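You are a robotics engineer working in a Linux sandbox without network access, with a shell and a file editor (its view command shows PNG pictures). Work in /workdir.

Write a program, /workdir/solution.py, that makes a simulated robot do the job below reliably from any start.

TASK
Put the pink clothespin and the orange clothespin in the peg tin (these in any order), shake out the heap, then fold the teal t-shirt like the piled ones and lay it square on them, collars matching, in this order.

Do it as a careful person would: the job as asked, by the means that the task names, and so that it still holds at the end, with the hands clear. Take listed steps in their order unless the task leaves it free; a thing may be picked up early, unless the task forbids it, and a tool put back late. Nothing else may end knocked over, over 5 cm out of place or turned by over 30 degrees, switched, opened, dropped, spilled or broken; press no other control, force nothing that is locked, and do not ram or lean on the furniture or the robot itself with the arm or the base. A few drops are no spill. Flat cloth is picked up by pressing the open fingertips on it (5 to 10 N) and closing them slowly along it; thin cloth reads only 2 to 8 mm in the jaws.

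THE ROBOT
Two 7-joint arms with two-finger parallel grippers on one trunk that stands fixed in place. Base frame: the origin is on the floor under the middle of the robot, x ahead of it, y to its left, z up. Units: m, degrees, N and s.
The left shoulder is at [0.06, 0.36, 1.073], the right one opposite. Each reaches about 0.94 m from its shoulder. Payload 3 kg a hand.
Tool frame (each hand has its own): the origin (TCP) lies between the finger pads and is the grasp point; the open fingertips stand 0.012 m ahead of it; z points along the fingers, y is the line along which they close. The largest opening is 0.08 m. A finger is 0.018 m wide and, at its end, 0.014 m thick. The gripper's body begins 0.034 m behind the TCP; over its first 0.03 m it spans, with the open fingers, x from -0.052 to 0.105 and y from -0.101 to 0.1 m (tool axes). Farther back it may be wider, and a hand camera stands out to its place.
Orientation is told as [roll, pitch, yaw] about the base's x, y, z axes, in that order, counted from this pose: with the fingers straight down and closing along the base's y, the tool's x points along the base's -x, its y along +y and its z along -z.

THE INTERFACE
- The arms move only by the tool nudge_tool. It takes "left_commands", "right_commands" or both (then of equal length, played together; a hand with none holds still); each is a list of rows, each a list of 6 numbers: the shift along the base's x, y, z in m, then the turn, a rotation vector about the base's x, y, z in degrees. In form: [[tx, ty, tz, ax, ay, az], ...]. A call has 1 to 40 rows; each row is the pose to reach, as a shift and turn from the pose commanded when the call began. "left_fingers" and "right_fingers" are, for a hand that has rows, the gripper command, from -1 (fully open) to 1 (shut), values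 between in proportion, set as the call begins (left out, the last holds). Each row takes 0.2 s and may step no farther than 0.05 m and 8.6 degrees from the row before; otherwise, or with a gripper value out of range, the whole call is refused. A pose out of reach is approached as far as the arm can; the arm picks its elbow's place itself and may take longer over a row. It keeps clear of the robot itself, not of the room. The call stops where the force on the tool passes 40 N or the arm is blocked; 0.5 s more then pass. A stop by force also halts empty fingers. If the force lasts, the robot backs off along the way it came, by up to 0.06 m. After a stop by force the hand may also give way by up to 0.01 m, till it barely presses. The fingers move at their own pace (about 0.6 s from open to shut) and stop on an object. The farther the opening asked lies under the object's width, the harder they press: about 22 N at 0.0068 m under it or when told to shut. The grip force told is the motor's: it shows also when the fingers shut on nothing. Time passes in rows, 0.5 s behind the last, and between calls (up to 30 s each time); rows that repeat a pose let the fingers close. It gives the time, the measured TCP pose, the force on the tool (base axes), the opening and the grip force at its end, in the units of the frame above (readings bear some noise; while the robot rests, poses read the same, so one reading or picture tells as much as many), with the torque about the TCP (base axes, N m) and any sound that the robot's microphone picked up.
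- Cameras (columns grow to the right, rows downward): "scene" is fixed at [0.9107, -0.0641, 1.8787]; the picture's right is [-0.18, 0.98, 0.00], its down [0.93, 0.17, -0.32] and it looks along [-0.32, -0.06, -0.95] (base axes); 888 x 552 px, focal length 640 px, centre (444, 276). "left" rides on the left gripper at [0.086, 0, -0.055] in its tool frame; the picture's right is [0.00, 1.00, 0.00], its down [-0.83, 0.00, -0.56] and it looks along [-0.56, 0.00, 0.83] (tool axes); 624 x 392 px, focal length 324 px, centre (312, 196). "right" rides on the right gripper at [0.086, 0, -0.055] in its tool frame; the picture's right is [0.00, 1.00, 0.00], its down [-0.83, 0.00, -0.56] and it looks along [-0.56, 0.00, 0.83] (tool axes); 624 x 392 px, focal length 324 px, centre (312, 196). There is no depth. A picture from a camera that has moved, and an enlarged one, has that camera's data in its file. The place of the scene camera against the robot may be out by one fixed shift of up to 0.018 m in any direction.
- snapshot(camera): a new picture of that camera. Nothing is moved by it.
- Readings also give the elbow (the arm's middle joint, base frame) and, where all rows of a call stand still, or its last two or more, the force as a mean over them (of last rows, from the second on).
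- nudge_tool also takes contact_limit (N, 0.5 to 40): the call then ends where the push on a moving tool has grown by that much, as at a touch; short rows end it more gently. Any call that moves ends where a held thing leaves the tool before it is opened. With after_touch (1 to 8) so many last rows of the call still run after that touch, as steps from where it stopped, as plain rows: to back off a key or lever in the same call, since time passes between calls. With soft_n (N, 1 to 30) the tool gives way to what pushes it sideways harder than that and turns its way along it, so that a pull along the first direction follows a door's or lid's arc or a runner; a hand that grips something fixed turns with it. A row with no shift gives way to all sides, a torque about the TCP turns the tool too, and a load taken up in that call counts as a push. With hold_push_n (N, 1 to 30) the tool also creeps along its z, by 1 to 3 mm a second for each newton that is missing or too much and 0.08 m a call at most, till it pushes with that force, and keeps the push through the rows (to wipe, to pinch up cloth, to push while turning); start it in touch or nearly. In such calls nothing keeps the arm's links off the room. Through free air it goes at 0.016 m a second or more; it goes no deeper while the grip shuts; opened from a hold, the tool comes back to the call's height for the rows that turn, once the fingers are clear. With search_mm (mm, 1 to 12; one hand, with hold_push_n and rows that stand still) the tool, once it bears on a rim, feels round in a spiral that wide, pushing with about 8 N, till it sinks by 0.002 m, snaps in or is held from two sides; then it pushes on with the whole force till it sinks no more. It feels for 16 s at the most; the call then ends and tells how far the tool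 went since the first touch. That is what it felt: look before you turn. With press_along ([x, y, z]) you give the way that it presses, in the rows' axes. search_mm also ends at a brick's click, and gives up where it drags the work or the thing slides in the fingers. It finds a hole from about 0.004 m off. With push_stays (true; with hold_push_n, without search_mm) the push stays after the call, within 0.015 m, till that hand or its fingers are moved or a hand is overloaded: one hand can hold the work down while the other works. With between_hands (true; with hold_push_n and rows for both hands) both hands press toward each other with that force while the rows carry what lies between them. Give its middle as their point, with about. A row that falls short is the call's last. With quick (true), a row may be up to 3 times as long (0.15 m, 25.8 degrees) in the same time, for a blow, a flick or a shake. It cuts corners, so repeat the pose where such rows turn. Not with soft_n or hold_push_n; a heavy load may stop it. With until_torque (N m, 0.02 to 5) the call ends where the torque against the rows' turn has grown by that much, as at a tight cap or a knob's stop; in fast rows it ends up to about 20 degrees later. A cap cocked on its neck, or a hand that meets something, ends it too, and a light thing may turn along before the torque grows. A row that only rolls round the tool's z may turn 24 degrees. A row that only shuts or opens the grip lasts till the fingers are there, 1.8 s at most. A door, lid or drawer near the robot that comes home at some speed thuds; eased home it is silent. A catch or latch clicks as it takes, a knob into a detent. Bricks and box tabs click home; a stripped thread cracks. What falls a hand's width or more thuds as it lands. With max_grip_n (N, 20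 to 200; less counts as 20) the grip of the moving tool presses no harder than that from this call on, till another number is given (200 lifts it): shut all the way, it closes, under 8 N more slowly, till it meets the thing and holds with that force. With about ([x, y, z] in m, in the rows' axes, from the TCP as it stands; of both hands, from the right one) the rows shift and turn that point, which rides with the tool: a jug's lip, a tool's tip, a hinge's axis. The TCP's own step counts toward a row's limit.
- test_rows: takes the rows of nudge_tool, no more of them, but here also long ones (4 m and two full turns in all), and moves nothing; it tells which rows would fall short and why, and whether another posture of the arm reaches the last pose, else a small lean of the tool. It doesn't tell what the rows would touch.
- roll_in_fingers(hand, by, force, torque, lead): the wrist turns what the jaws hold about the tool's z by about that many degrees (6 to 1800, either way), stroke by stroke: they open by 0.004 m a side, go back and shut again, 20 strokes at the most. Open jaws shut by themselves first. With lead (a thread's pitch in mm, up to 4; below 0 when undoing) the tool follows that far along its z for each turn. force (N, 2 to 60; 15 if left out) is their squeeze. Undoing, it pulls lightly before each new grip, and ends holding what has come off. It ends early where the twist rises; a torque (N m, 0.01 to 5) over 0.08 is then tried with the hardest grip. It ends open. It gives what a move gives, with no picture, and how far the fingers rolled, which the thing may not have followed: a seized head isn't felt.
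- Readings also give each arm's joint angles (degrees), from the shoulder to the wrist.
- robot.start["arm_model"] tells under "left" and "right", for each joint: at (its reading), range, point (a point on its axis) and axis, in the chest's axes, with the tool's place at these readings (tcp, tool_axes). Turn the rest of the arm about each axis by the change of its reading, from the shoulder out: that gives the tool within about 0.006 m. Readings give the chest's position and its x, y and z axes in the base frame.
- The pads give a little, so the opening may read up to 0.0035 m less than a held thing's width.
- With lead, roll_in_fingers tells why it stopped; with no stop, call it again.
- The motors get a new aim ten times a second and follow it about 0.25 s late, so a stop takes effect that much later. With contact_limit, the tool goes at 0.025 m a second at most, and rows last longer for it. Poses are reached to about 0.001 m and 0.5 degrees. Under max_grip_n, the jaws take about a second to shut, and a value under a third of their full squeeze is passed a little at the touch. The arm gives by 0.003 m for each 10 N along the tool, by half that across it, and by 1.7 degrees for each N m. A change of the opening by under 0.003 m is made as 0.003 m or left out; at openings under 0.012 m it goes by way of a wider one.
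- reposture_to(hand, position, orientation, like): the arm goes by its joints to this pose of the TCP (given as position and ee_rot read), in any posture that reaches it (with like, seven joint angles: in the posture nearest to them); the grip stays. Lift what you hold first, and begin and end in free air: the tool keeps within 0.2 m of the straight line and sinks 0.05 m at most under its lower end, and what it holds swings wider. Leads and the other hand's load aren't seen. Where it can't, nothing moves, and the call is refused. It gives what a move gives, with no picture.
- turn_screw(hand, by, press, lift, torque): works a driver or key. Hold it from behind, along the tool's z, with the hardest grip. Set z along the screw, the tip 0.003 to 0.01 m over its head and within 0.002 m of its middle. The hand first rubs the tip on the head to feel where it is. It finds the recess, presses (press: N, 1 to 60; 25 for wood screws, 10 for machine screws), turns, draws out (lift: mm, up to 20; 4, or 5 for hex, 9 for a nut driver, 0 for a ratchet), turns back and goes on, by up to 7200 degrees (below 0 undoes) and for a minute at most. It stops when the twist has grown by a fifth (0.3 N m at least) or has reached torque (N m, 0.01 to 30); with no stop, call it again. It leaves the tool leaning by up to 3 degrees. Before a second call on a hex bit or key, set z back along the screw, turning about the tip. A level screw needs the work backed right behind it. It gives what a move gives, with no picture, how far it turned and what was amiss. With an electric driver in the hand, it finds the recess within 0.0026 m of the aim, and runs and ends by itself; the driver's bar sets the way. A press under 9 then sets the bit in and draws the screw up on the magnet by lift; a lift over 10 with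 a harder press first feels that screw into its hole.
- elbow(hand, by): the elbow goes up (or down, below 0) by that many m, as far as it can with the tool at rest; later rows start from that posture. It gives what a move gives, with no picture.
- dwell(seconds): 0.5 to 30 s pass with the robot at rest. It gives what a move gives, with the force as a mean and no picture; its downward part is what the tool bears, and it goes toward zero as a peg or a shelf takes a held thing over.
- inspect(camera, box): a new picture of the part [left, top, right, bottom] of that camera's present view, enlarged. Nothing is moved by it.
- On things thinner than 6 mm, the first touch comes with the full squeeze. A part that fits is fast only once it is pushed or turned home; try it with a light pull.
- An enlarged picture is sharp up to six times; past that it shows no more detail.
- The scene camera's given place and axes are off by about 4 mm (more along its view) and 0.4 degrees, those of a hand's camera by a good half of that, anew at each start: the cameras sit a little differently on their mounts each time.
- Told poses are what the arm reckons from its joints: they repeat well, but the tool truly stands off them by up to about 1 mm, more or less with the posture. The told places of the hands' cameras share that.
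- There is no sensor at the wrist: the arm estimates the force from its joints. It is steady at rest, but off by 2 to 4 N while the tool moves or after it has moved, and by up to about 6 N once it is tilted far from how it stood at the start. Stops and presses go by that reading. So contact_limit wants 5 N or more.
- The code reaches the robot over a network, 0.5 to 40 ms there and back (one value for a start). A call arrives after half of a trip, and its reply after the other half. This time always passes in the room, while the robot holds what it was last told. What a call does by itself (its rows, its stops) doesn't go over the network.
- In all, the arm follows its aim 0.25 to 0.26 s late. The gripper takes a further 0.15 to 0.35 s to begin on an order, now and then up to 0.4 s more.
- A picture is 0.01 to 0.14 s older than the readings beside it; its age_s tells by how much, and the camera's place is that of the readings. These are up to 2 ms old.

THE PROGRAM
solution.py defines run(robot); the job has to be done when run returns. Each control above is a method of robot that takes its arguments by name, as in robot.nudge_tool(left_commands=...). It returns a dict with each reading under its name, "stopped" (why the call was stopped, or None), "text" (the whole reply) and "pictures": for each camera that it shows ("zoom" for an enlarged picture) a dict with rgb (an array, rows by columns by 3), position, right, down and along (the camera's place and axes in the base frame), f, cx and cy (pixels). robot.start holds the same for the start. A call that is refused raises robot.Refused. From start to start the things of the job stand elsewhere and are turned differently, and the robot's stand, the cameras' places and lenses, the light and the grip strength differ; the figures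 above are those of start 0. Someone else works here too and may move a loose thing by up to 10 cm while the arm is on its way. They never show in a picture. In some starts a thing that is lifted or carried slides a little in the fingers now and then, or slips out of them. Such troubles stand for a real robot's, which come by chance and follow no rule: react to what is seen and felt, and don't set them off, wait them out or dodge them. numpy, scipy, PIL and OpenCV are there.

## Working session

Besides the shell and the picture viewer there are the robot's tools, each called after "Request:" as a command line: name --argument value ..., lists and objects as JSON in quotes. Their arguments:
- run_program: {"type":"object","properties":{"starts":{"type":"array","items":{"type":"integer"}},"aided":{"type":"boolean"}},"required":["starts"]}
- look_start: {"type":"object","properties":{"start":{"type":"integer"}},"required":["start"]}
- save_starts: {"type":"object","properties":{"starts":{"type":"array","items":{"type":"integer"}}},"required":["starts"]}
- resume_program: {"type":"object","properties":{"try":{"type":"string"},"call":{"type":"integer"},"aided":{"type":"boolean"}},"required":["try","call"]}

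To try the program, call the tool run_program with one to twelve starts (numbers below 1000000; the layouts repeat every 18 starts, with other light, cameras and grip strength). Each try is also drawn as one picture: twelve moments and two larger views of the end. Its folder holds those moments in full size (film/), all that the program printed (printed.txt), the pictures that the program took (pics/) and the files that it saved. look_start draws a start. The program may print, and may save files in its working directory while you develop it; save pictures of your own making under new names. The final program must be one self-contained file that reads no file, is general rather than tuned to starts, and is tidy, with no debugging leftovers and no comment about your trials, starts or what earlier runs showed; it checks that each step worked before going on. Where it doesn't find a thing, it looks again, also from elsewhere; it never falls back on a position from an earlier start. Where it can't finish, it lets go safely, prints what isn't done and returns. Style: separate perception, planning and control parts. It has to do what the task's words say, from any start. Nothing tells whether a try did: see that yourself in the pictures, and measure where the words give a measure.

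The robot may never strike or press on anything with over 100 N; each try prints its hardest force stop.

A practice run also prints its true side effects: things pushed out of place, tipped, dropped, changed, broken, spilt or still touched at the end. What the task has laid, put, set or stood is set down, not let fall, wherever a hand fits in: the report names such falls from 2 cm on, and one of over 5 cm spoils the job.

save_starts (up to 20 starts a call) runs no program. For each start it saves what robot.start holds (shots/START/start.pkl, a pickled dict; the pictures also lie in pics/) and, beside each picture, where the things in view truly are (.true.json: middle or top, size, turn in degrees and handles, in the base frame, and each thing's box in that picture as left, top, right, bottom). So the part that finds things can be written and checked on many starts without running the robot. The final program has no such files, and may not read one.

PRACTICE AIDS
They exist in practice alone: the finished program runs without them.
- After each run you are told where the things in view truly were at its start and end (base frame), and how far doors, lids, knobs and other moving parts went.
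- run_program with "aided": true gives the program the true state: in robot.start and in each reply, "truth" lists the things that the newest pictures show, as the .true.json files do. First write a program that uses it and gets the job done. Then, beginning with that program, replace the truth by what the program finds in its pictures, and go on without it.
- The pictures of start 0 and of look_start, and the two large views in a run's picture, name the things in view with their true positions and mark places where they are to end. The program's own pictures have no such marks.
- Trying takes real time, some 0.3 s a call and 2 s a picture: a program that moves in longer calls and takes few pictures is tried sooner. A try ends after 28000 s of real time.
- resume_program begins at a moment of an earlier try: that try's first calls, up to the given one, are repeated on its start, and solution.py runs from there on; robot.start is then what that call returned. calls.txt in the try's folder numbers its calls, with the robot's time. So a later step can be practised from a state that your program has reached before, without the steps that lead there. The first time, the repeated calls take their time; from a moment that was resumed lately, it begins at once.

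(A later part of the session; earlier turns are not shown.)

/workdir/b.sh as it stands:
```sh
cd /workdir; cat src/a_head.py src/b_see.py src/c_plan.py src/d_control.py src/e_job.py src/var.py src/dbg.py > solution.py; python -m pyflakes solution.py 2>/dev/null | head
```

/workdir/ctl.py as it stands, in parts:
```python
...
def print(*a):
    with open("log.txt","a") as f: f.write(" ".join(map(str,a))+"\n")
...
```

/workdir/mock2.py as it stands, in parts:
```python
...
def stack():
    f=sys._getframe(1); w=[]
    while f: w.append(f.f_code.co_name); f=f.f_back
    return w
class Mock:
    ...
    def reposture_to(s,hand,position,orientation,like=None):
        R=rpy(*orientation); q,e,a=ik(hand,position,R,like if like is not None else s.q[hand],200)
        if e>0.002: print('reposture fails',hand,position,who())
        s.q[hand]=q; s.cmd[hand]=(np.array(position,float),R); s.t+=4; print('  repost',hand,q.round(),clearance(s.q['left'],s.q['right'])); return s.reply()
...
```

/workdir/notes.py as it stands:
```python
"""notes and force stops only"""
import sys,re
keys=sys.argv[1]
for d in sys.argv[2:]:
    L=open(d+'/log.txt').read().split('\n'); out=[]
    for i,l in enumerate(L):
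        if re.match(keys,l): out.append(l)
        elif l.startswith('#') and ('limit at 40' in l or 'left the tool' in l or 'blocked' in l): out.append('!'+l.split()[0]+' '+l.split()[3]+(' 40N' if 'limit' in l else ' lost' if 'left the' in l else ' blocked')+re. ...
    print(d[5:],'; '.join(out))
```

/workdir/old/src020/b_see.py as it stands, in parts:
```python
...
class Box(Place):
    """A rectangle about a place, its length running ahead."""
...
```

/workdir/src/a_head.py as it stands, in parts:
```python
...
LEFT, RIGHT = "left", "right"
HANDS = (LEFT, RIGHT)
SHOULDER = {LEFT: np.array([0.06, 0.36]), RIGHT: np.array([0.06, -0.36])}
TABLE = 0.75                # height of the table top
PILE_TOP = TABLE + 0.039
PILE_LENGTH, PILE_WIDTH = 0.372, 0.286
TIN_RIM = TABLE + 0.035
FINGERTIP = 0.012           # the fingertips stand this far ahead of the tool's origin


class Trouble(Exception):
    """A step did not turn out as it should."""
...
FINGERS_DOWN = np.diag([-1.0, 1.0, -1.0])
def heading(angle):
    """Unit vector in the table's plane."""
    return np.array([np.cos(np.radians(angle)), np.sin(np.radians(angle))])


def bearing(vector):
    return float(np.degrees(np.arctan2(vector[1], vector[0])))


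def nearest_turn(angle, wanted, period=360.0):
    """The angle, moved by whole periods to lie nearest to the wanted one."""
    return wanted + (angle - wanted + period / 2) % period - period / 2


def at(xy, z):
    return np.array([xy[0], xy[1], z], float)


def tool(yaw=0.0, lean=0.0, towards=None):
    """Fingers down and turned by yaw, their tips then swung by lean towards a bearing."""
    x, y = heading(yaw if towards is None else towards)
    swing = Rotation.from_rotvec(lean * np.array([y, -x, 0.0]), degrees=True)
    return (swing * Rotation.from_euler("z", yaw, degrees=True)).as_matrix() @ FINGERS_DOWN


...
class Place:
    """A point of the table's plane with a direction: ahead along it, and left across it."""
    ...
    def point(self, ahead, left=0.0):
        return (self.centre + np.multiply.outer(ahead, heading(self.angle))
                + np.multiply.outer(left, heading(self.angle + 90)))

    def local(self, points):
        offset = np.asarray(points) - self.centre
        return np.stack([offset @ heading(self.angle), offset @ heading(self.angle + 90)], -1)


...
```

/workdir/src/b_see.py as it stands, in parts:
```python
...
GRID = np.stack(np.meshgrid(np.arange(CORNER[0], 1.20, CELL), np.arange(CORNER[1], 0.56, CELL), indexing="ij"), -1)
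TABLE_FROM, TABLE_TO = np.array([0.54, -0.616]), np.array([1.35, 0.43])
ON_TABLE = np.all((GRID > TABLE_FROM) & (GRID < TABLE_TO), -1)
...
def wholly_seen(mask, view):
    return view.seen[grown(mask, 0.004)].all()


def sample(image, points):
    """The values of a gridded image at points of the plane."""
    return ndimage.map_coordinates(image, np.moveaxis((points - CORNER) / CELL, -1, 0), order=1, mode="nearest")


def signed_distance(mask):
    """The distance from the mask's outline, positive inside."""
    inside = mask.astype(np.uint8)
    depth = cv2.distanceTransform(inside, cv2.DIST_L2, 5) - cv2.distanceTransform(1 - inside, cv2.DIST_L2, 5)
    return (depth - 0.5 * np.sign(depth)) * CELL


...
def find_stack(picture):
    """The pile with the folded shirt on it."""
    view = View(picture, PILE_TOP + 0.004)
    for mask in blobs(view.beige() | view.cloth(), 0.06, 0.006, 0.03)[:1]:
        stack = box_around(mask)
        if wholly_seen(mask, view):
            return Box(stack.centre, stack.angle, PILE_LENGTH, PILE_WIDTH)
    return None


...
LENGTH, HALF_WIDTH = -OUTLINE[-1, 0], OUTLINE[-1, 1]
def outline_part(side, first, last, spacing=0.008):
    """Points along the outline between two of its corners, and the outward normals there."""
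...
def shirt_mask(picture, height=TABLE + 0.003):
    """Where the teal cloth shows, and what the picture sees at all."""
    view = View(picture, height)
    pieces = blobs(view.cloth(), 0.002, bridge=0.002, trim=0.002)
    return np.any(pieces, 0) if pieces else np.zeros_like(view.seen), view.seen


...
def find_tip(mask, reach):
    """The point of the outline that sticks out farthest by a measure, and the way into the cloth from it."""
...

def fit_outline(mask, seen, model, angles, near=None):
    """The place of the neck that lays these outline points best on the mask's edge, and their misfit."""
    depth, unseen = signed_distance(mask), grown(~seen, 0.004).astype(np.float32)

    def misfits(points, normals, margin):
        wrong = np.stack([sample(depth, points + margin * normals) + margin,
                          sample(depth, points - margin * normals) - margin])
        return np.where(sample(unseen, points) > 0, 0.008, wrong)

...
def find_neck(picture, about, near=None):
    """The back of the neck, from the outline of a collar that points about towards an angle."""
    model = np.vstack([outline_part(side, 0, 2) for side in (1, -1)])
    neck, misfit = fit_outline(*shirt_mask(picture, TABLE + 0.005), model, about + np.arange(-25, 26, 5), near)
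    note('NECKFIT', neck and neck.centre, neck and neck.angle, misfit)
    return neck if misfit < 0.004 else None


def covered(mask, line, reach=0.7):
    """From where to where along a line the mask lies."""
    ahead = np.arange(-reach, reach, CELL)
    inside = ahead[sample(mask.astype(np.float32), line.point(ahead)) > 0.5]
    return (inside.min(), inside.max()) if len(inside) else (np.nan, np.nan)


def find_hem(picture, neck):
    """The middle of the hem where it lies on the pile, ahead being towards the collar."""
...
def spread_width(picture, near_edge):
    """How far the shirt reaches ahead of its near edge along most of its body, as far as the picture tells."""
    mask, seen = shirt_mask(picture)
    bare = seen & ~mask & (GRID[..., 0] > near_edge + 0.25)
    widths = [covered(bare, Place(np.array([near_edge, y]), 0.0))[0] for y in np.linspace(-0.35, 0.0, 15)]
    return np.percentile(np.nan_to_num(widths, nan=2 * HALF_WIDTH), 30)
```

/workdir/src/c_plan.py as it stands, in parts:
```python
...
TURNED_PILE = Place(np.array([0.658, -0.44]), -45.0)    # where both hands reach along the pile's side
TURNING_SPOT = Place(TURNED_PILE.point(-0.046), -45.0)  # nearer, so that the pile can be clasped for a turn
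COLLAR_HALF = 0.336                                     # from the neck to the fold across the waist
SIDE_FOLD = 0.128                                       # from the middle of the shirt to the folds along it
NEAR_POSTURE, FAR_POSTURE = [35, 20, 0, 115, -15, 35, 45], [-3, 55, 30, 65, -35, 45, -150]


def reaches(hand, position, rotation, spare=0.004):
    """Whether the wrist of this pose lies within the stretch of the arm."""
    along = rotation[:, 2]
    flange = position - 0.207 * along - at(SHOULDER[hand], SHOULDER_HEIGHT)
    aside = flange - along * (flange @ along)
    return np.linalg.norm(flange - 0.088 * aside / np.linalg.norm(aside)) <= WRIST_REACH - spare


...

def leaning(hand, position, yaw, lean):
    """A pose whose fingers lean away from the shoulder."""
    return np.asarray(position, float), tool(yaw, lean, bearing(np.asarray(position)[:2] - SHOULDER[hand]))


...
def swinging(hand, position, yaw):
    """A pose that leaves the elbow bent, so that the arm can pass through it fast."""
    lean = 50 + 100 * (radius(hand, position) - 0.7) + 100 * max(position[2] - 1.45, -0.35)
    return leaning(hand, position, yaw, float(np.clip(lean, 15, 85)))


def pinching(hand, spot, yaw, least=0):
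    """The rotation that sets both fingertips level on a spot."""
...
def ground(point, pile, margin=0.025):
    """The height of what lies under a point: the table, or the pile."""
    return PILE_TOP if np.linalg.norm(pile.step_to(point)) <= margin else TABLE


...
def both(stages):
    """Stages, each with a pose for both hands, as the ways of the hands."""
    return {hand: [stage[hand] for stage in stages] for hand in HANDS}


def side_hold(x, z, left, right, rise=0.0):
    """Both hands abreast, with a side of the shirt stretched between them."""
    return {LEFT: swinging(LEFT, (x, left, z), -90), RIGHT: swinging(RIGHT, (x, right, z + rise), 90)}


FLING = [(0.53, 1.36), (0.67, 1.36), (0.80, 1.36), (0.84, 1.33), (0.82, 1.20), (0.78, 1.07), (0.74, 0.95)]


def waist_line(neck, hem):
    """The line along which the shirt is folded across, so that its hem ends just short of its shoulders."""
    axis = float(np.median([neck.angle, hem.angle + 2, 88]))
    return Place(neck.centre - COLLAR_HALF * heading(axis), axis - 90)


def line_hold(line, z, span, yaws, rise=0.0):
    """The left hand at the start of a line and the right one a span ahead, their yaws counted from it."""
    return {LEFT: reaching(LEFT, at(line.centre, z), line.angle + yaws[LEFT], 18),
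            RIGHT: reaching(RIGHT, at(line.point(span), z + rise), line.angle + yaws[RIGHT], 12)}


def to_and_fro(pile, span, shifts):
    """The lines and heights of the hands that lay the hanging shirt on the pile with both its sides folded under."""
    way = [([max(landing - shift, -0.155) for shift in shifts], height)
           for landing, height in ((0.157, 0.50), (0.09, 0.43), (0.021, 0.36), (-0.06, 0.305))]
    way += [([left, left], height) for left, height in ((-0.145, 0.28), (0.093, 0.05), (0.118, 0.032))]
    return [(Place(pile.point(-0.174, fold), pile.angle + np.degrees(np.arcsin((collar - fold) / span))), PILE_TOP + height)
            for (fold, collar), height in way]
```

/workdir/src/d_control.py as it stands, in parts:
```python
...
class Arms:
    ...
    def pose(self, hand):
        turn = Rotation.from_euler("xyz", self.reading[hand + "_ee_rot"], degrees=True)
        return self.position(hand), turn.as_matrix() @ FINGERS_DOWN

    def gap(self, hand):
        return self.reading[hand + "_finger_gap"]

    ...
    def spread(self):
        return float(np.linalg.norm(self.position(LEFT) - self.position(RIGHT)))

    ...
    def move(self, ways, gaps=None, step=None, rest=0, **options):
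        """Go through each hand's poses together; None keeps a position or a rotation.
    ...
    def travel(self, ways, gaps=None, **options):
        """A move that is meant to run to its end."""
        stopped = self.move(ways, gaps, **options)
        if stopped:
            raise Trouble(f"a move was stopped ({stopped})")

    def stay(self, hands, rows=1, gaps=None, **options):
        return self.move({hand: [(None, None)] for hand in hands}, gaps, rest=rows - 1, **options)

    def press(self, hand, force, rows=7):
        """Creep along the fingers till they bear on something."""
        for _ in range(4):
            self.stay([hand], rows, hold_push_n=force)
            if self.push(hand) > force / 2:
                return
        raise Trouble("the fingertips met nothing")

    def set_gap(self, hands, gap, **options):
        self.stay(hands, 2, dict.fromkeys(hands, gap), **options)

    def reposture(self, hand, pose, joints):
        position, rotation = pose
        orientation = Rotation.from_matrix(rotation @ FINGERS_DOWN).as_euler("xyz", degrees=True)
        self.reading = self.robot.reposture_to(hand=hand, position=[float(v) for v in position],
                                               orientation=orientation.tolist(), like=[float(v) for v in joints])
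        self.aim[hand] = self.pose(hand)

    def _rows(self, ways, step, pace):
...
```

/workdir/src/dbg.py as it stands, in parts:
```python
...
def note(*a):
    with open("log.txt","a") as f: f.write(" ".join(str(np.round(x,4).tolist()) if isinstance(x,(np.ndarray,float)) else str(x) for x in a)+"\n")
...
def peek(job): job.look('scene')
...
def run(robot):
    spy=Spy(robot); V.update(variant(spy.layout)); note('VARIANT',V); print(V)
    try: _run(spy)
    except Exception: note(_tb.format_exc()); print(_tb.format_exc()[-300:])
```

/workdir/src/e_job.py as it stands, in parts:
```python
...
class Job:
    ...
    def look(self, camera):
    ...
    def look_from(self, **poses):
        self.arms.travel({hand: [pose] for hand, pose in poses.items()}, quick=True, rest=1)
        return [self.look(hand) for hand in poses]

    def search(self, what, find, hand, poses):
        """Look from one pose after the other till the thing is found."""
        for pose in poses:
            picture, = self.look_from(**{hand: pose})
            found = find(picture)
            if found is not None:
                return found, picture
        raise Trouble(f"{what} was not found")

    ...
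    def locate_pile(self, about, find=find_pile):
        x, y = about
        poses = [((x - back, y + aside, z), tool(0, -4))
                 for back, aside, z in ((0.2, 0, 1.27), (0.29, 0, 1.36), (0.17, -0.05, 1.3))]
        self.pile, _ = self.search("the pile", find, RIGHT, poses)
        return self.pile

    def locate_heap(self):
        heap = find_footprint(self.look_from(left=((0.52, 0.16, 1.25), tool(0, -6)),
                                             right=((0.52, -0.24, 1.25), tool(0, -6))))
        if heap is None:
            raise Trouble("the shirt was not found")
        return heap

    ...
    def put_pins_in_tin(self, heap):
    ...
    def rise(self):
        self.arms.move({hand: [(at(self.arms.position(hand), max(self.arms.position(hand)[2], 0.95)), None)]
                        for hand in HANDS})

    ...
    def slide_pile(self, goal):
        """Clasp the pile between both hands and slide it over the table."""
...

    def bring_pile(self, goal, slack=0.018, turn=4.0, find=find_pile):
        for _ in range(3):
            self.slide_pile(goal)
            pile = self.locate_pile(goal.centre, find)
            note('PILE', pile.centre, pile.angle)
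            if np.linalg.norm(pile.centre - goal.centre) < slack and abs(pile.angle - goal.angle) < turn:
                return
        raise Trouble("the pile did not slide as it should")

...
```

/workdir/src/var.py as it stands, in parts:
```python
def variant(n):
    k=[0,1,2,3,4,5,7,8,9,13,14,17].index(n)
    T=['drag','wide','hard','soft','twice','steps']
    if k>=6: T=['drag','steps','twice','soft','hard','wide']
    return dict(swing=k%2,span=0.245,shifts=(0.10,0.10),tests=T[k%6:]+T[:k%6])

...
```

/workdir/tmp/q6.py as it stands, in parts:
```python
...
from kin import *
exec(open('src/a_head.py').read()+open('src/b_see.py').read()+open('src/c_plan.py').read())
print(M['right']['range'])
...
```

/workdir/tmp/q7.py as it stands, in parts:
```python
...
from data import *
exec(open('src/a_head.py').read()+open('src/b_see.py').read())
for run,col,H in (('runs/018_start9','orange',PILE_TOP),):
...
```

```bash
cd /workdir && cp -r src old/src026 && python - <<'EOF'
import re
def sub(path, old, new, count=1):
    s=open(path).read(); assert old in s, (path, old[:60]); open(path,'w').write(s.replace(old,new,count))

# ---- control
sub('src/d_control.py','''    def reposture(self, hand, pose, joints):
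        position, rotation = pose
        orientation = Rotation.from_matrix(rotation @ FINGERS_DOWN).as_euler("xyz", degrees=True)
        self.reading = self.robot.reposture_to(hand=hand, position=[float(v) for v in position],
                                               orientation=orientation.tolist(), like=[float(v) for v in joints])
        self.aim[hand] = self.pose(hand)
''','''    def holds_cloth(self, hand, thickness=ONE_PLY):
        return thickness <= self.gap(hand) < 0.018

    def reposture(self, hand, pose, joints):
        """Go to a pose in the posture nearest to these joint angles; where that is refused, from nearer by."""
        position, rotation = np.asarray(pose[0], float), pose[1]
        orientation = Rotation.from_matrix(rotation @ FINGERS_DOWN).as_euler("xyz", degrees=True)
        for _ in range(3):
            try:
                self.reading = self.robot.reposture_to(hand=hand, position=position.tolist(),
                                                       orientation=orientation.tolist(), like=joints)
            except self.robot.Refused:
                note('REFUSED', hand)
                self.travel({hand: [((self.aim[hand][0] + position) / 2, None)]})
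            else:
                self.aim[hand] = self.pose(hand)
                return
        self.travel({hand: [pose]})
''')
sub('src/a_head.py','''ahead of the tool's origin
''','''ahead of the tool's origin
ONE_PLY, TWO_PLIES, FOUR_PLIES = 0.001, 0.0032, 0.0059      # the least that the jaws read on pinched cloth
''')

# ---- plan
sub('src/c_plan.py','''def to_and_fro(pile, span, shifts):
    """The lines and heights of the hands that lay the hanging shirt on the pile with both its sides folded under."""
    way = [([max(landing - shift, -0.155) for shift in shifts], height)
           for landing, height in ((0.157, 0.50), (0.09, 0.43), (0.021, 0.36), (-0.06, 0.305))]
    way += [([left, left], height) for left, height in ((-0.145, 0.28), (0.093, 0.05), (0.118, 0.032))]
    return [(Place(pile.point(-0.174, fold), pile.angle + np.degrees(np.arcsin((collar - fold) / span))), PILE_TOP + height)
            for (fold, collar), height in way]
''','''def doubled_swing(middle, span, yaws):
    """The stages that draw the doubled shirt back and swing it out over the table, its fold across the way."""
    return [{hand: swinging(hand, (x, middle + side * span / 2, z), yaws[hand] - 90) for hand, side in zip(HANDS, (1, -1))}
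            for x, z in SWING]


def to_and_fro(pile, span, yaws):
    """The stages that lay the hanging shirt on the pile: out to the right and back, so that both sides go under."""
    askew = np.degrees(np.arcsin(DEEPER_PINCH / span))
    return [line_hold(Place(pile.point(-0.178, left), pile.angle - share * askew), PILE_TOP + height, span, yaws,
                      -(1 - share) * DEEPER_PINCH) for left, height, share in TO_AND_FRO]
''')
sub('src/c_plan.py','''FLING = [(0.53, 1.36), (0.67, 1.36), (0.80, 1.36), (0.84, 1.33), (0.82, 1.20), (0.78, 1.07), (0.74, 0.95)]


''','')
sub('src/c_plan.py','''NEAR_POSTURE, FAR''','''DEEPER_PINCH = 0.011                                    # the collar end is held this much farther in than the fold end
NEAR_POSTURE, FAR''')
sub('src/c_plan.py','''-35, 45, -150]
''','''-35, 45, -150]

# Ways of both hands, as (x, z): for the shirt held by one side, and for the doubled shirt held by its fold.
FLING = [(0.53, 1.36), (0.67, 1.36), (0.80, 1.36), (0.84, 1.33), (0.82, 1.20), (0.78, 1.07), (0.74, 0.95)]
SWING = [(0.70, 1.19), (0.56, 1.19), (0.66, 1.19), (0.77, 1.19), (0.85, 1.18), (0.86, 1.12), (0.83, 1.04), (0.79, 0.97)]

# The way over the pile: left of its middle, height over it, and how far the shirt has come from hanging to lying.
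TO_AND_FRO = [(0.057, 0.50, 0), (-0.01, 0.43, 0), (-0.079, 0.36, 0), (-0.155, 0.305, 0), (-0.145, 0.28, 0),
              (0.096, 0.05, 1), (0.121, 0.032, 1)]
''')
EOF
grep -n "rise" src/c_plan.py
```

```text
116:def side_hold(x, z, left, right, rise=0.0):
118:    return {LEFT: swinging(LEFT, (x, left, z), -90), RIGHT: swinging(RIGHT, (x, right, z + rise), 90)}
127:def line_hold(line, z, span, yaws, rise=0.0):
130:            RIGHT: reaching(RIGHT, at(line.point(span), z + rise), line.angle + yaws[RIGHT], 12)}
```

```bash
cd /workdir && python - <<'EOF'
def sub(path, old, new, count=1):
    s=open(path).read(); assert old in s, (path, old[:60]); open(path,'w').write(s.replace(old,new,count))
s=open('src/e_job.py').read()
head=s[:s.index('    def bring_pile(')]
tail='''    def bring_pile(self, goal, slack, turn, find=find_pile):
        """Slide the pile, again if need be, till it lies that near to a place."""
        for _ in range(3):
            self.slide_pile(goal)
            pile = self.locate_pile(goal.centre, find)
            note('PILE', pile.centre - goal.centre, pile.angle - goal.angle)
            if np.linalg.norm(pile.centre - goal.centre) < slack and abs(pile.angle - goal.angle) < turn:
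                return
        raise Trouble("the pile did not slide as it should")

    # Handling cloth

    def pinch(self, hand, point, yaw, gap, lean=0, thickness=ONE_PLY):
        """Press the open fingertips on the cloth and close them slowly along it, wider apart if too little comes."""
        arms, spot = self.arms, at(point, ground(point, self.pile))
        rotation = pinching(hand, spot, yaw, lean)
        start = spot - 0.032 * rotation[:, 2]
        arms.travel({hand: [(start + [0, 0, 0.07], rotation), (start, rotation)]}, {hand: gap}, max_grip_n=200)
        for enough in (thickness, thickness, 0.7 * thickness):
            arms.press(hand, 8)
            for _ in range(4):
                if not arms.stay([hand], 7, {hand: 0}, max_grip_n=100) and arms.gap(hand) < 0.012:
                    break
            note('GAP', hand[0], arms.gap(hand))
            if arms.holds_cloth(hand, enough):
                arms.stay([hand], max_grip_n=200)
                return
            gap += 0.01
            arms.stay([hand], 4, {hand: gap}, max_grip_n=200)
            arms.travel({hand: [(start, rotation)]})
        raise Trouble("the cloth did not come into the fingers")

    def let_go(self, hands, gap=0.04, lift=0.1):
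        self.arms.set_gap(hands, gap)
        self.arms.travel({hand: [(self.arms.position(hand) + [0, 0, lift], None)] for hand in hands})

    def stretch(self, most):
        """Draw the hands apart till the cloth between them is taut; gives how far apart they are then."""
        arms = self.arms
        apart = (arms.aim[LEFT][0] - arms.aim[RIGHT][0]) / arms.spread() * (most - arms.spread()) / 2
        arms.move({LEFT: [(arms.aim[LEFT][0] + apart, None)], RIGHT: [(arms.aim[RIGHT][0] - apart, None)]},
                  contact_limit=5)
        note('STRETCH', arms.spread())
        if not all(arms.holds_cloth(hand) for hand in HANDS):
            raise Trouble("the shirt slipped out of the fingers")
        return arms.spread()

    def put_down(self):
        """Lay what the hands have of the shirt on the table, the part held last sticking out of the heap."""
        arms = self.arms
        keeper = next((hand for hand in (RIGHT, LEFT) if arms.holds_cloth(hand)), None)
        free = [hand for hand in HANDS if hand != keeper]
        arms.set_gap(free, 0.05, max_grip_n=200)
        self.rise()
        arms.move({hand: [PARKED[hand]] for hand in free})
        if keeper:
            places = [at(arms.position(keeper), 1.25), (0.68, -0.04, 1.55), (0.68, -0.06, 0.90), (0.69, 0.09, 0.79)]
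            arms.move({keeper: [swinging(keeper, place, PARKED_YAW[keeper]) for place in places]})
            self.let_go([keeper], 0.05)
            arms.move({keeper: [PARKED[keeper]]})
        for hand in HANDS:
            arms.reposture(hand, PARKED[hand], PARKED_POSTURE[hand])

    # Shaking out the heap

    def take_lobe(self):
        """Lift the heap by the part that sticks out farthest, and shake it loose."""
        arms = self.arms
        heap = self.locate_heap()
        middle = GRID[heap].mean(0)
        lobe = find_tip(heap, lambda points: np.linalg.norm(points - middle, axis=1) - out_of_reach(LEFT, points))
        yaw = np.clip(nearest_turn(bearing(lobe.centre - middle) - 62, -65), -205, 75)
        note('LOBE', lobe.centre, lobe.angle, yaw)
        arms.travel({RIGHT: [((0.56, -0.40, 1.1), tool(70))], LEFT: [(at(lobe.centre, 1.0), tool(yaw / 2))]}, quick=True)
        self.pinch(LEFT, lobe.point(0.018), yaw, 0.045)
        top = leaning(LEFT, (0.67, -0.05, 1.6), -30, 88)
        arms.travel({LEFT: [(at(arms.position(LEFT), 0.95), tool(yaw + (-30 - yaw) / 3)),
                            leaning(LEFT, (0.68, -0.01, 1.2), -30, 45), top]})
        arms.travel({LEFT: [(top[0] + [0, 0, bob], None) for bob in (-0.04, 0.03, -0.04, 0.03, 0, 0)]}, quick=True)

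    def take_tail(self):
        """Trail the lowest corner on the table and take it with the right hand."""
        arms = self.arms
        arms.travel({LEFT: [((0.67, -0.05, 1.53), None), leaning(LEFT, (0.64, 0.17, 1.40), -15, 70)],
                     RIGHT: [(None, None), ((0.61, -0.22, 1.03), tool(85))]}, rest=1)
        tail, _ = self.search("the shirt's lowest corner", find_tail, RIGHT,
                              [(None, None), ((0.61, -0.26, 1.1), tool(85, -8))])
        note('TAIL', tail.centre, tail.angle)
        self.pinch(RIGHT, tail.point(0.02), 90, 0.055)

    def lay_diagonal(self):
        """Stretch the shirt between its two held corners and lay it down, so that a shoulder shows."""
        arms, left, right = self.arms, tool(-90, 35, 0), tool(90, 35, 0)
        arms.travel({LEFT: [((0.6, 0.25, 1.45), None), ((0.56, 0.30, 1.36), left)],
                     RIGHT: [((0.6, -0.12, 1.05), None), ((0.56, -0.35, 1.36), right)]})
        span, y = min(self.stretch(0.83) - 0.02, 0.72), -0.385
        stages = ((0.56, 1.36, 0, 1.36), (0.60, 1.22, 0, 1.22), (0.84, 1.02, 0.02, 1.02))
        arms.travel({LEFT: [((x, y + span - slack, z), left) for x, z, slack, _ in stages] + [((0.86, y + span - 0.13, 0.88), left)],
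                     RIGHT: [((x, y, z), right) for x, z, _, _ in stages] + [((0.84, y, 0.95), right)]})
        arms.set_gap([LEFT], 0.05)
        arms.travel({LEFT: [((0.8, 0.2, 1.05), None)]})

    def take_shoulder(self):
        """The left hand takes the shoulder of the side whose hem corner the right hand holds."""
        neck, _ = self.search("the shoulder", find_shoulder, LEFT,
                              [((0.55, 0.05, 1.1), tool()), ((0.52, 0.14, 1.2), tool(0, -5))])
        self.pinch(LEFT, neck.point(-0.10, 0.222), neck.angle - 180, 0.04)

    def shake_out(self):
        """Hold the shirt up by one side and fling it out over the table till it lies spread."""
        arms, left, edge = self.arms, 0.095, 0.535
        arms.travel(both([{LEFT: ((0.63, 0.0, 1.0), None), RIGHT: ((0.75, -0.42, 1.05), None)},
                          side_hold(0.6, 1.36, left - 0.04, left - 0.53)]))
        right = left - self.stretch(0.64) + 0.004
        for _ in range(3):
            arms.travel(both([side_hold(0.6, 1.36, left, right), side_hold(0.40, 1.36, left, right)]), rest=4)
            arms.travel(both([side_hold(x, z, left, right) for x, z in FLING]), quick=True)
            arms.travel(both([side_hold(edge + 0.02, 0.80, left, right, 0.035), side_hold(edge, 0.775, left, right, 0.04)]))
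            width = spread_width(self.look("scene"), edge)
            note('WIDTH', width)
            if width > 0.42:
                break
        self.let_go(HANDS, 0.035)

    # Folding

    def take_waist(self):
        """Pinch the spread shirt at both sides; gives how far inside its near edge the left hand holds it."""
        arms = self.arms
        neck, over_collar = self.search("the collar", lambda picture: find_neck(picture, 90), LEFT,
                                        [((0.50, -0.02, 1.27), tool()), ((0.52, 0.06, 1.2), tool())])
        hem, _ = self.search("the hem", lambda picture: find_hem(picture, neck), RIGHT,
                             [((0.46, -0.42, 1.27), tool()), ((0.42, -0.46, 1.33), tool())])
        waist = waist_line(neck, hem)
        edges = np.array(covered(shirt_mask(over_collar)[0], waist))
        if not edges[1] - edges[0] > 0.38:
            raise Trouble("the shirt does not lie spread out")
        near, far = np.clip(edges + [0.015, -0.015], *(np.array([0.557, 0.895]) - waist.centre[0]) / heading(waist.angle)[0])
        note('CROSS', waist.centre, waist.angle, hem.centre, hem.angle, edges, near, far)
        arms.reposture(LEFT, ((0.5, 0.1, 0.95), tool(-15, 18)), NEAR_POSTURE)
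        arms.reposture(RIGHT, (at((0.87, waist.point(far)[1]), 0.89), tool(175, -20)), FAR_POSTURE)
        arms.travel({LEFT: [(at(waist.point(near - 0.03, 0.1), 0.86), None)]})
        self.pinch(LEFT, waist.point(near), waist.angle - 20, 0.05, 24)
        self.pinch(RIGHT, waist.point(far), waist.angle + 177, 0.05, 15, TWO_PLIES)
        return near - edges[0]

    def lay_doubled(self, inset):
        """Lift the shirt by its waist, so that it hangs doubled, and lay it down with the collar on top."""
        arms = self.arms
        start, end = arms.position(LEFT)[:2], arms.position(RIGHT)[:2]
        span, yaws = float(np.linalg.norm(end - start)), {LEFT: -20, RIGHT: 177}

        def hold(x, y, z, angle=-90, rise=0.0):
            return line_hold(Place(Place(np.array([x, y]), angle).point(-span / 2), angle), z, span, yaws, rise)

        middle = 0.075 - inset - span / 2
        arms.travel(both([hold(*(start + end) / 2, 0.92, -8), hold(0.70, -0.14, 1.19, -35), hold(0.74, middle, 1.19, -75)]))
        note('SPAN', span)
        span = self.stretch(span + 0.04) - 0.012
        swing = doubled_swing(middle, span, yaws)
        arms.travel(both(swing[:2]), rest=3)
        arms.travel(both(swing[2:]), quick=True)
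        arms.travel(both([hold(0.585, middle, 0.80, rise=0.025), hold(0.572, middle, 0.775, rise=0.04)]), step=0.035)
        peek(self)

    def take_fold_end(self):
        """The left hand takes the fold where the side is to be turned under, and both draw the shirt nearer."""
        arms = self.arms
        held = Place(arms.position(LEFT)[:2], 0.0)
        self.let_go([LEFT], 0.035)
        mask, _ = shirt_mask(self.look_from(left=((0.53, -0.02, 1.12), tool()))[0], TABLE + 0.005)
        side = covered(mask, Place(held.point(0.05), 90.0), 0.1)[1] - HALF_WIDTH + SIDE_FOLD
        fold = covered(mask, Place(held.point(0, np.nan_to_num(side)), 0.0), 0.1)[0]
        note('FOLDEDGE', held.centre, fold, side)
        if not (abs(fold) < 0.05 and abs(side + 0.08) < 0.06):
            raise Trouble("the shirt does not lie doubled")
        self.pinch(LEFT, held.point(fold + 0.012, side), 0, 0.05)
        left, right = arms.position(LEFT), arms.aim[RIGHT][0]
        arms.travel({LEFT: [(at(left, 0.772), None), ((0.455, left[1], 0.778), None)],
                     RIGHT: [(None, None), (right + [0.455 - left[0], 0, 0], None)]})
        self.let_go([RIGHT], 0.04)

    def take_collar_end(self):
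        """The right hand pinches the shoulder together with the hem that lies under it."""
        arms = self.arms
        line = Place(arms.position(LEFT)[:2], 0.0)
        arms.travel({RIGHT: [((0.60, -0.30, 1.02), tool(90)), ((0.75, -0.26, 1.03), tool(90))]}, rest=1)
        neck, _ = self.search("the collar", lambda picture: find_neck(picture, 0, line.point(COLLAR_HALF, -0.145)), RIGHT,
                              [(None, None), ((0.72, -0.34, 1.12), tool(80, -5))])
        ahead, left = line.local(neck.centre)
        spot = line.point(min(0.245, LENGTH - ahead - 0.05), 0.3 * (left + 0.145) - 0.010)
        self.pinch(RIGHT, spot, 180, 0.052, thickness=FOUR_PLIES)
        note('ENDGAP', arms.gap(RIGHT), ahead, left, neck.angle)

    def lay_on_pile(self):
        """Lift the doubled shirt along its left side and lay it on the pile, both sides going under."""
        arms, pile, yaws = self.arms, self.pile, {LEFT: 0, RIGHT: 180}
        start, end = arms.position(LEFT)[:2], arms.position(RIGHT)[:2]
        span = float(np.linalg.norm(end - start))
        lift = ((Place(start, bearing(end - start)), 0.92), (Place(np.array([0.53, -0.14]), -25), 1.29),
                (Place(pile.point(-0.178, 0.12), pile.angle), 1.29))
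        arms.travel(both([line_hold(line, z, span - 0.008, yaws) for line, z in lift]))
        note('SPAN', span)
        stages = to_and_fro(pile, self.stretch(span + 0.04) - 0.008, yaws)
        arms.travel(both(stages[:1]), rest=2)
        peek(self)
        arms.travel(both(stages[1:]), step=0.035)
        peek(self); self.look(LEFT); self.look(RIGHT)
        arms.set_gap(HANDS, 0.03)
        arms.travel({hand: [(arms.position(hand) + at(ahead * heading(pile.angle), up), None) for up in (0.012, 0.14)]
                     for hand, ahead in zip(HANDS, (-0.02, 0.0))})
        arms.travel({LEFT: [((0.5, 0.1, 1.1), tool(-60))], RIGHT: [((0.65, -0.45, 1.15), tool(20))]}, quick=True)

    def check_fold(self):
        picture, = self.look_from(right=((0.48, -0.44, 1.25), tool(0, -4)))
        short, over = edge_errors(picture, self.pile)
        note('EDGES', short, over)
        self.look_from(right=(at(self.pile.point(-0.30, -0.03), 0.93), tool(self.pile.angle, 22)))
        if short > 0.025 or over > 0.015:
            print(f"Not done: the shirt's edges lie up to {100 * max(short, over):.1f} cm off those of the pile")

    def fold_shirt(self):
        """Shake out the heap and fold it onto the pile, beginning anew from a heap where a step goes wrong."""
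        for _ in range(4):
            try:
                self.take_lobe()
                self.take_tail()
                self.lay_diagonal()
                self.take_shoulder()
                self.shake_out()
                self.lay_doubled(self.take_waist())
                self.take_fold_end()
                self.take_collar_end()
                self.lay_on_pile()
                return
            except Trouble as trouble:
                print(f"Beginning anew: {trouble}"); note('TROUBLE', trouble)
                self.put_down()
        raise Trouble("the shirt is not folded")


def run(robot):
    job = Job(robot)
    job.look("scene")
    heap = job.locate_heap()
    job.locate_pile((0.76, -0.38))
    job.put_pins_in_tin(heap)
    home = job.locate_pile(job.pile.centre)
    job.bring_pile(TURNING_SPOT, 0.045, 12)
    job.bring_pile(TURNED_PILE, 0.024, 7)
    job.fold_shirt()
    job.check_fold()
    job.bring_pile(home, 0.03, 10, find_stack)
    peek(job)
'''
open('src/e_job.py','w').write(head+tail)

sub('src/e_job.py','''        stages = ((0.56, 1.36, 0, 1.36), (0.60, 1.22, 0, 1.22), (0.84, 1.02, 0.02, 1.02))
        arms.travel({LEFT: [((x, y + span - slack, z), left) for x, z, slack, _ in stages] + [((0.86, y + span - 0.13, 0.88), left)],
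                     RIGHT: [((x, y, z), right) for x, z, _, _ in stages] + [((0.84, y, 0.95), right)]})
''','''        stages = [{LEFT: ((x, y + span - slack, z), left), RIGHT: ((x, y, z), right)}
                  for x, z, slack in ((0.56, 1.36, 0), (0.60, 1.22, 0), (0.84, 1.02, 0.02))]
        arms.travel(both(stages + [{LEFT: ((0.86, y + span - 0.13, 0.88), left), RIGHT: ((0.84, y, 0.95), right)}]))
''')
sub('src/e_job.py','''        """Look from one pose after the other till the thing is found."""
        for pose in poses:
            picture, = self.look_from(**{hand: pose})
''','''        """Look from one pose after the other till the thing is found; None is the pose that the hand is in."""
        for pose in poses:
            picture = self.look(hand) if pose is None else self.look_from(**{hand: pose})[0]
''')
s=open('src/e_job.py').read().replace('[(None, None), ((0.61, -0.26','[None, ((0.61, -0.26').replace('[(None, None), ((0.72, -0.34','[None, ((0.72, -0.34')
open('src/e_job.py','w').write(s)

sub('src/c_plan.py','''def leaning(''','''def out_of_reach(hand, points):
    """Which points of the plane the hand cannot pinch at."""
    return (np.linalg.norm(points - SHOULDER[hand], axis=-1) > 0.84) | (points[..., 0] < TABLE_FROM[0] + 0.01)


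def leaning(''')
sub('src/c_plan.py','''-35, 45, -150]
''','''-35, 45, -150]
PARKED = {LEFT: ((0.5, 0.36, 1.2), tool()), RIGHT: ((0.5, -0.40, 1.2), tool())}
PARKED_YAW = {LEFT: -30, RIGHT: 60}
PARKED_POSTURE = {LEFT: [0, -10, 0, 115, 0, 70, 0], RIGHT: [0, -10, 0, 115, 0, 70, 0]}
''')

sub('src/b_see.py','''        if wholly_seen(mask, view):
            return Box(stack''','''        if 0.35 < stack.length < 0.44 and 0.26 < stack.width < 0.35 and wholly_seen(mask, view):
            return Box(stack''')
sub('src/b_see.py','''def fit_outline(''','''def find_tail(picture):
    """The end of the shirt that trails on the table to the right."""
    mask = shirt_mask(picture, TABLE + 0.008)[0] & ON_TABLE
    return find_tip(mask, lambda points: -points[:, 1]) if mask.any() else None


def fit_outline(''')
sub('src/b_see.py','''def covered(''','''def find_shoulder(picture):
    """The back of the neck, from the outline of the collar and of the shoulder and sleeve to its left."""
    model = np.vstack([outline_part(-1, 0, 2), outline_part(1, 0, 6)])
    neck, misfit = fit_outline(*shirt_mask(picture), model, np.arange(70, 190, 6.0))
    note('NECK', neck and neck.centre, neck and neck.angle, misfit)
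    return neck if misfit < 0.0045 else None


def covered(''')
open('src/b_see.py','a').write('''

def edge_errors(picture, pile):
    """How far the shirt on the pile falls short of the pile's edges at the most, and how far it sticks out."""
    mask, _ = shirt_mask(picture, PILE_TOP + 0.006)
    ahead, left = np.linspace(-0.44, 0.3, 12) * PILE_LENGTH, np.linspace(-0.42, 0.42, 12) * PILE_WIDTH
    edges = np.vstack([pile.point(ahead, PILE_WIDTH / 2), pile.point(ahead, -PILE_WIDTH / 2), pile.point(-PILE_LENGTH / 2, left),
                       pile.point(PILE_LENGTH / 2, left / 2)])
    beyond = abs(pile.local(GRID[mask])) - np.array([PILE_LENGTH, PILE_WIDTH]) / 2
    return float(-sample(signed_distance(mask), edges).min()), float(beyond.max(initial=0))


''')
open('src/var.py','w').write('')
sub('src/dbg.py',"V.update(variant(spy.layout)); note('VARIANT',V); print(V)","note('LAYOUT',spy.layout)")
EOF
sh b.sh; python notes.py 'CROSS|NECKFIT' runs/026_* runs/025_* | cut -c1-330
```

```text
026_start0 NECKFIT [0.7803, 0.1328] 87.4475 0.0008; CROSS [0.7654, -0.2028] -2.5525 [0.7519, -0.4665] 85.1009 [-0.238, 0.204] -0.2086 0.1298; NECKFIT [0.8431, -0.1675] -1.4341 0.0012
026_start1 !#106 pinch:822 40Nr; NECKFIT [0.7827, 0.1221] 84.1205 0.001; CROSS [0.7483, -0.2121] -5.8795 [0.7173, -0.4985] 78.6901 [-0.222, 0.224] -0.1923 0.1475; NECKFIT [0.8613, -0.1845] -8.8567 0.0011
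026_start13 !#113 pinch:822 40Nr; NECKFIT [0.742, 0.1296] 92.689 0.0009; CROSS [0.7425, -0.2064] 0.0908 [0.7719, -0.4909] 88.0908 [-0.216, 0.216] -0.1855 0.1525; NECKFIT [0.8458, -0.1378] 0.9277 0.0009
026_start14 NECKFIT [0.7749, 0.1471] 88.7266 0.001; CROSS [0.7631, -0.1887] -2.0 [0.7607, -0.4807] 84.0626 [-0.24, 0.218] -0.2063 0.132; NECKFIT [0.8374, -0.1642] -3.0341 0.001
026_start17 NECKFIT [0.7515, 0.1141] 89.4686 0.0009; CROSS [0.7398, -0.2217] -2.0 [0.7456, -0.4859] 84.2894 [-0.202, 0.212] -0.1829 0.1553; NECKFIT [0.8568, -0.1586] -3.0594 0.0027
026_start2 NECKFIT [0.7703, 0.1512] 85.0815 0.0006; CROSS [0.7448, -0.1838] -4.3402 [0.7156, -0.4805] 83.6598 [-0.224, 0.238] -0.1884 0.1506; NECKFIT [0.8346, -0.1829] -7.0945 0.0033
026_start3 NECKFIT [0.7643, 0.1606] 88.1578 0.0009; CROSS [0.7526, -0.1752] -2.0 [0.7438, -0.4451] 82.4054 [-0.218, 0.212] -0.1957 0.1425; NECKFIT [0.8509, -0.1594] -0.2158 0.0028; !#178 slide_pile:795 40Nr
026_start4 NECKFIT [0.7586, 0.1259] 90.1288 0.0012; CROSS [0.7524, -0.21] -1.0529 [0.76, -0.4881] 86.9471 [-0.232, 0.216] -0.1954 0.1426; NECKFIT [0.848, -0.1727] -5.3936 0.0026
026_start5 NECKFIT [0.7649, 0.123] 91.9904 0.001; CROSS [0.7655, -0.213] 0.0908 [0.7871, -0.4732] 88.0908 [-0.232, 0.202] -0.2085 0.1295; NECKFIT [0.8541, -0.1571] -2.2968 0.0022
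026_start7 NECKFIT [0.7614, 0.1463] 85.7272 0.0007; CROSS [0.7452, -0.1893] -2.7636 [0.7138, -0.4879] 85.2364 [-0.23, 0.23] -0.1884 0.15; NECKFIT [0.8559, -0.1982] -2.9422 0.0041
026_start8 !#117 pinch:822 40Nr; NECKFIT [0.7556, 0.1453] 91.1461 0.0008; CROSS [0.7439, -0.1905] -2.0 [0.7684, -0.4765] 85.9958 [-0.218, 0.242] -0.187 0.1512; NECKFIT [0.8376, -0.1669] -3.2472 0.0028
026_start9 !#98 pinch:822 40Nr; NECKFIT [0.755, 0.1332] 88.6013 0.0008; CROSS [0.7432, -0.2026] -2.0 [0.7394, -0.4846] 85.9958 [-0.216, 0.218] -0.1864 0.1518
025_start0 !#56 pick_pin:741 40Nr; !#139 pinch:822 40Nr; NECKFIT [0.7712, 0.1095] 92.8585 0.001; CROSS [0.7595, -0.2263] -2.0 [0.803, -0.5034] 85.2364 [-0.224, 0.214] -0.2026 0.1356; NECKFIT [0.7867, -0.1556] -0.9366 0.0023
025_start1 
025_start13 NECKFIT [0.7532, 0.1491] 85.8093 0.0007; CROSS [0.7414, -0.1867] -2.0 [0.7065, -0.4872] 87.4552 [-0.222, 0.22] -0.1845 0.1537; NECKFIT [0.776, -0.1855] -6.737 0.0038
025_start14 NECKFIT [0.7668, 0.141] 90.4873 0.0009; CROSS [0.7551, -0.1948] -2.0 [0.7722, -0.487] 84.8572 [-0.23, 0.232] -0.1982 0.14; NECKFIT [0.7795, -0.1473] -2.3103 0.0026
025_start17 NECKFIT [0.7751, 0.1455] 85.5543 0.0007; CROSS [0.7504, -0.1896] -4.2258 [0.7257, -0.4886] 83.7742 [-0.23, 0.226] -0.1939 0.145; NECKFIT [0.8097, -0.1747] -14.2649 0.005
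025_start2 NECKFIT [0.7559, 0.1388] 90.895 0.0011; CROSS [0.7453, -0.197] -1.8141 [0.7659, -0.4831] 86.1859 [-0.214, 0.228] -0.1884 0.1498; NECKFIT [0.763, -0.1483] 2.2625 0.0017
025_start3 NECKFIT [0.7577, 0.1366] 88.2183 0.0011; CROSS [0.746, -0.1992] -2.0 [0.7379, -0.4811] 79.9194 [-0.22, 0.21] -0.1891 0.1491; NECKFIT [0.7793, -0.1742] -0.3517 0.0033; !#159 lay_on_pile:981 40Nr
025_start4 !#147 pinch:822 40Nr; NECKFIT [0.7731, 0.1208] 83.391 0.001; CROSS [0.7344, -0.213] -6.609 [0.6997, -0.505] 81.3359 [-0.218, 0.23] -0.1786 0.1617; NECKFIT [0.7928, -0.1789] -7.963 0.0011
025_start5 NECKFIT [0.7617, 0.1145] 91.9831 0.0011; CROSS [0.75, -0.2213] -2.0 [0.7838, -0.5051] 85.9958 [-0.212, 0.232] -0.1931 0.1451; NECKFIT [0.7767, -0.1406] -0.7372 0.0017
025_start7 !#106 pinch:822 40Nr; NECKFIT [0.7621, 0.1483] 85.3488 0.0006; CROSS [0.7504, -0.1875] -2.0 [0.7104, -0.4716] 87.8524 [-0.232, 0.224] -0.1935 0.1447; NECKFIT [0.7758, -0.1962] -10.6637 0.0025
025_start8 !#47 pass_pin_over:774 lostr; NECKFIT [0.7692, 0.1561] 86.6682 0.0006; CROSS [0.7575, -0.1797] -2.0 [0.7321, -0.4789] 86.5664 [-0.232, 0.228] -0.2006 0.1376; NECKFIT [0.7798, -0.1655] -6.9918 0.0011
025_start9 NECKFIT [0.7727, 0.1561] 85.9745 0.0006; CROSS [0.751, -0.1792] -3.7106 [0.7279, -0.4503] 84.2894 [-0.224, 0.22] -0.1944 0.1443; NECKFIT [0.785, -0.1623] -4.4847 0.0036; !#190 slide_pile:795 40Nr
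```

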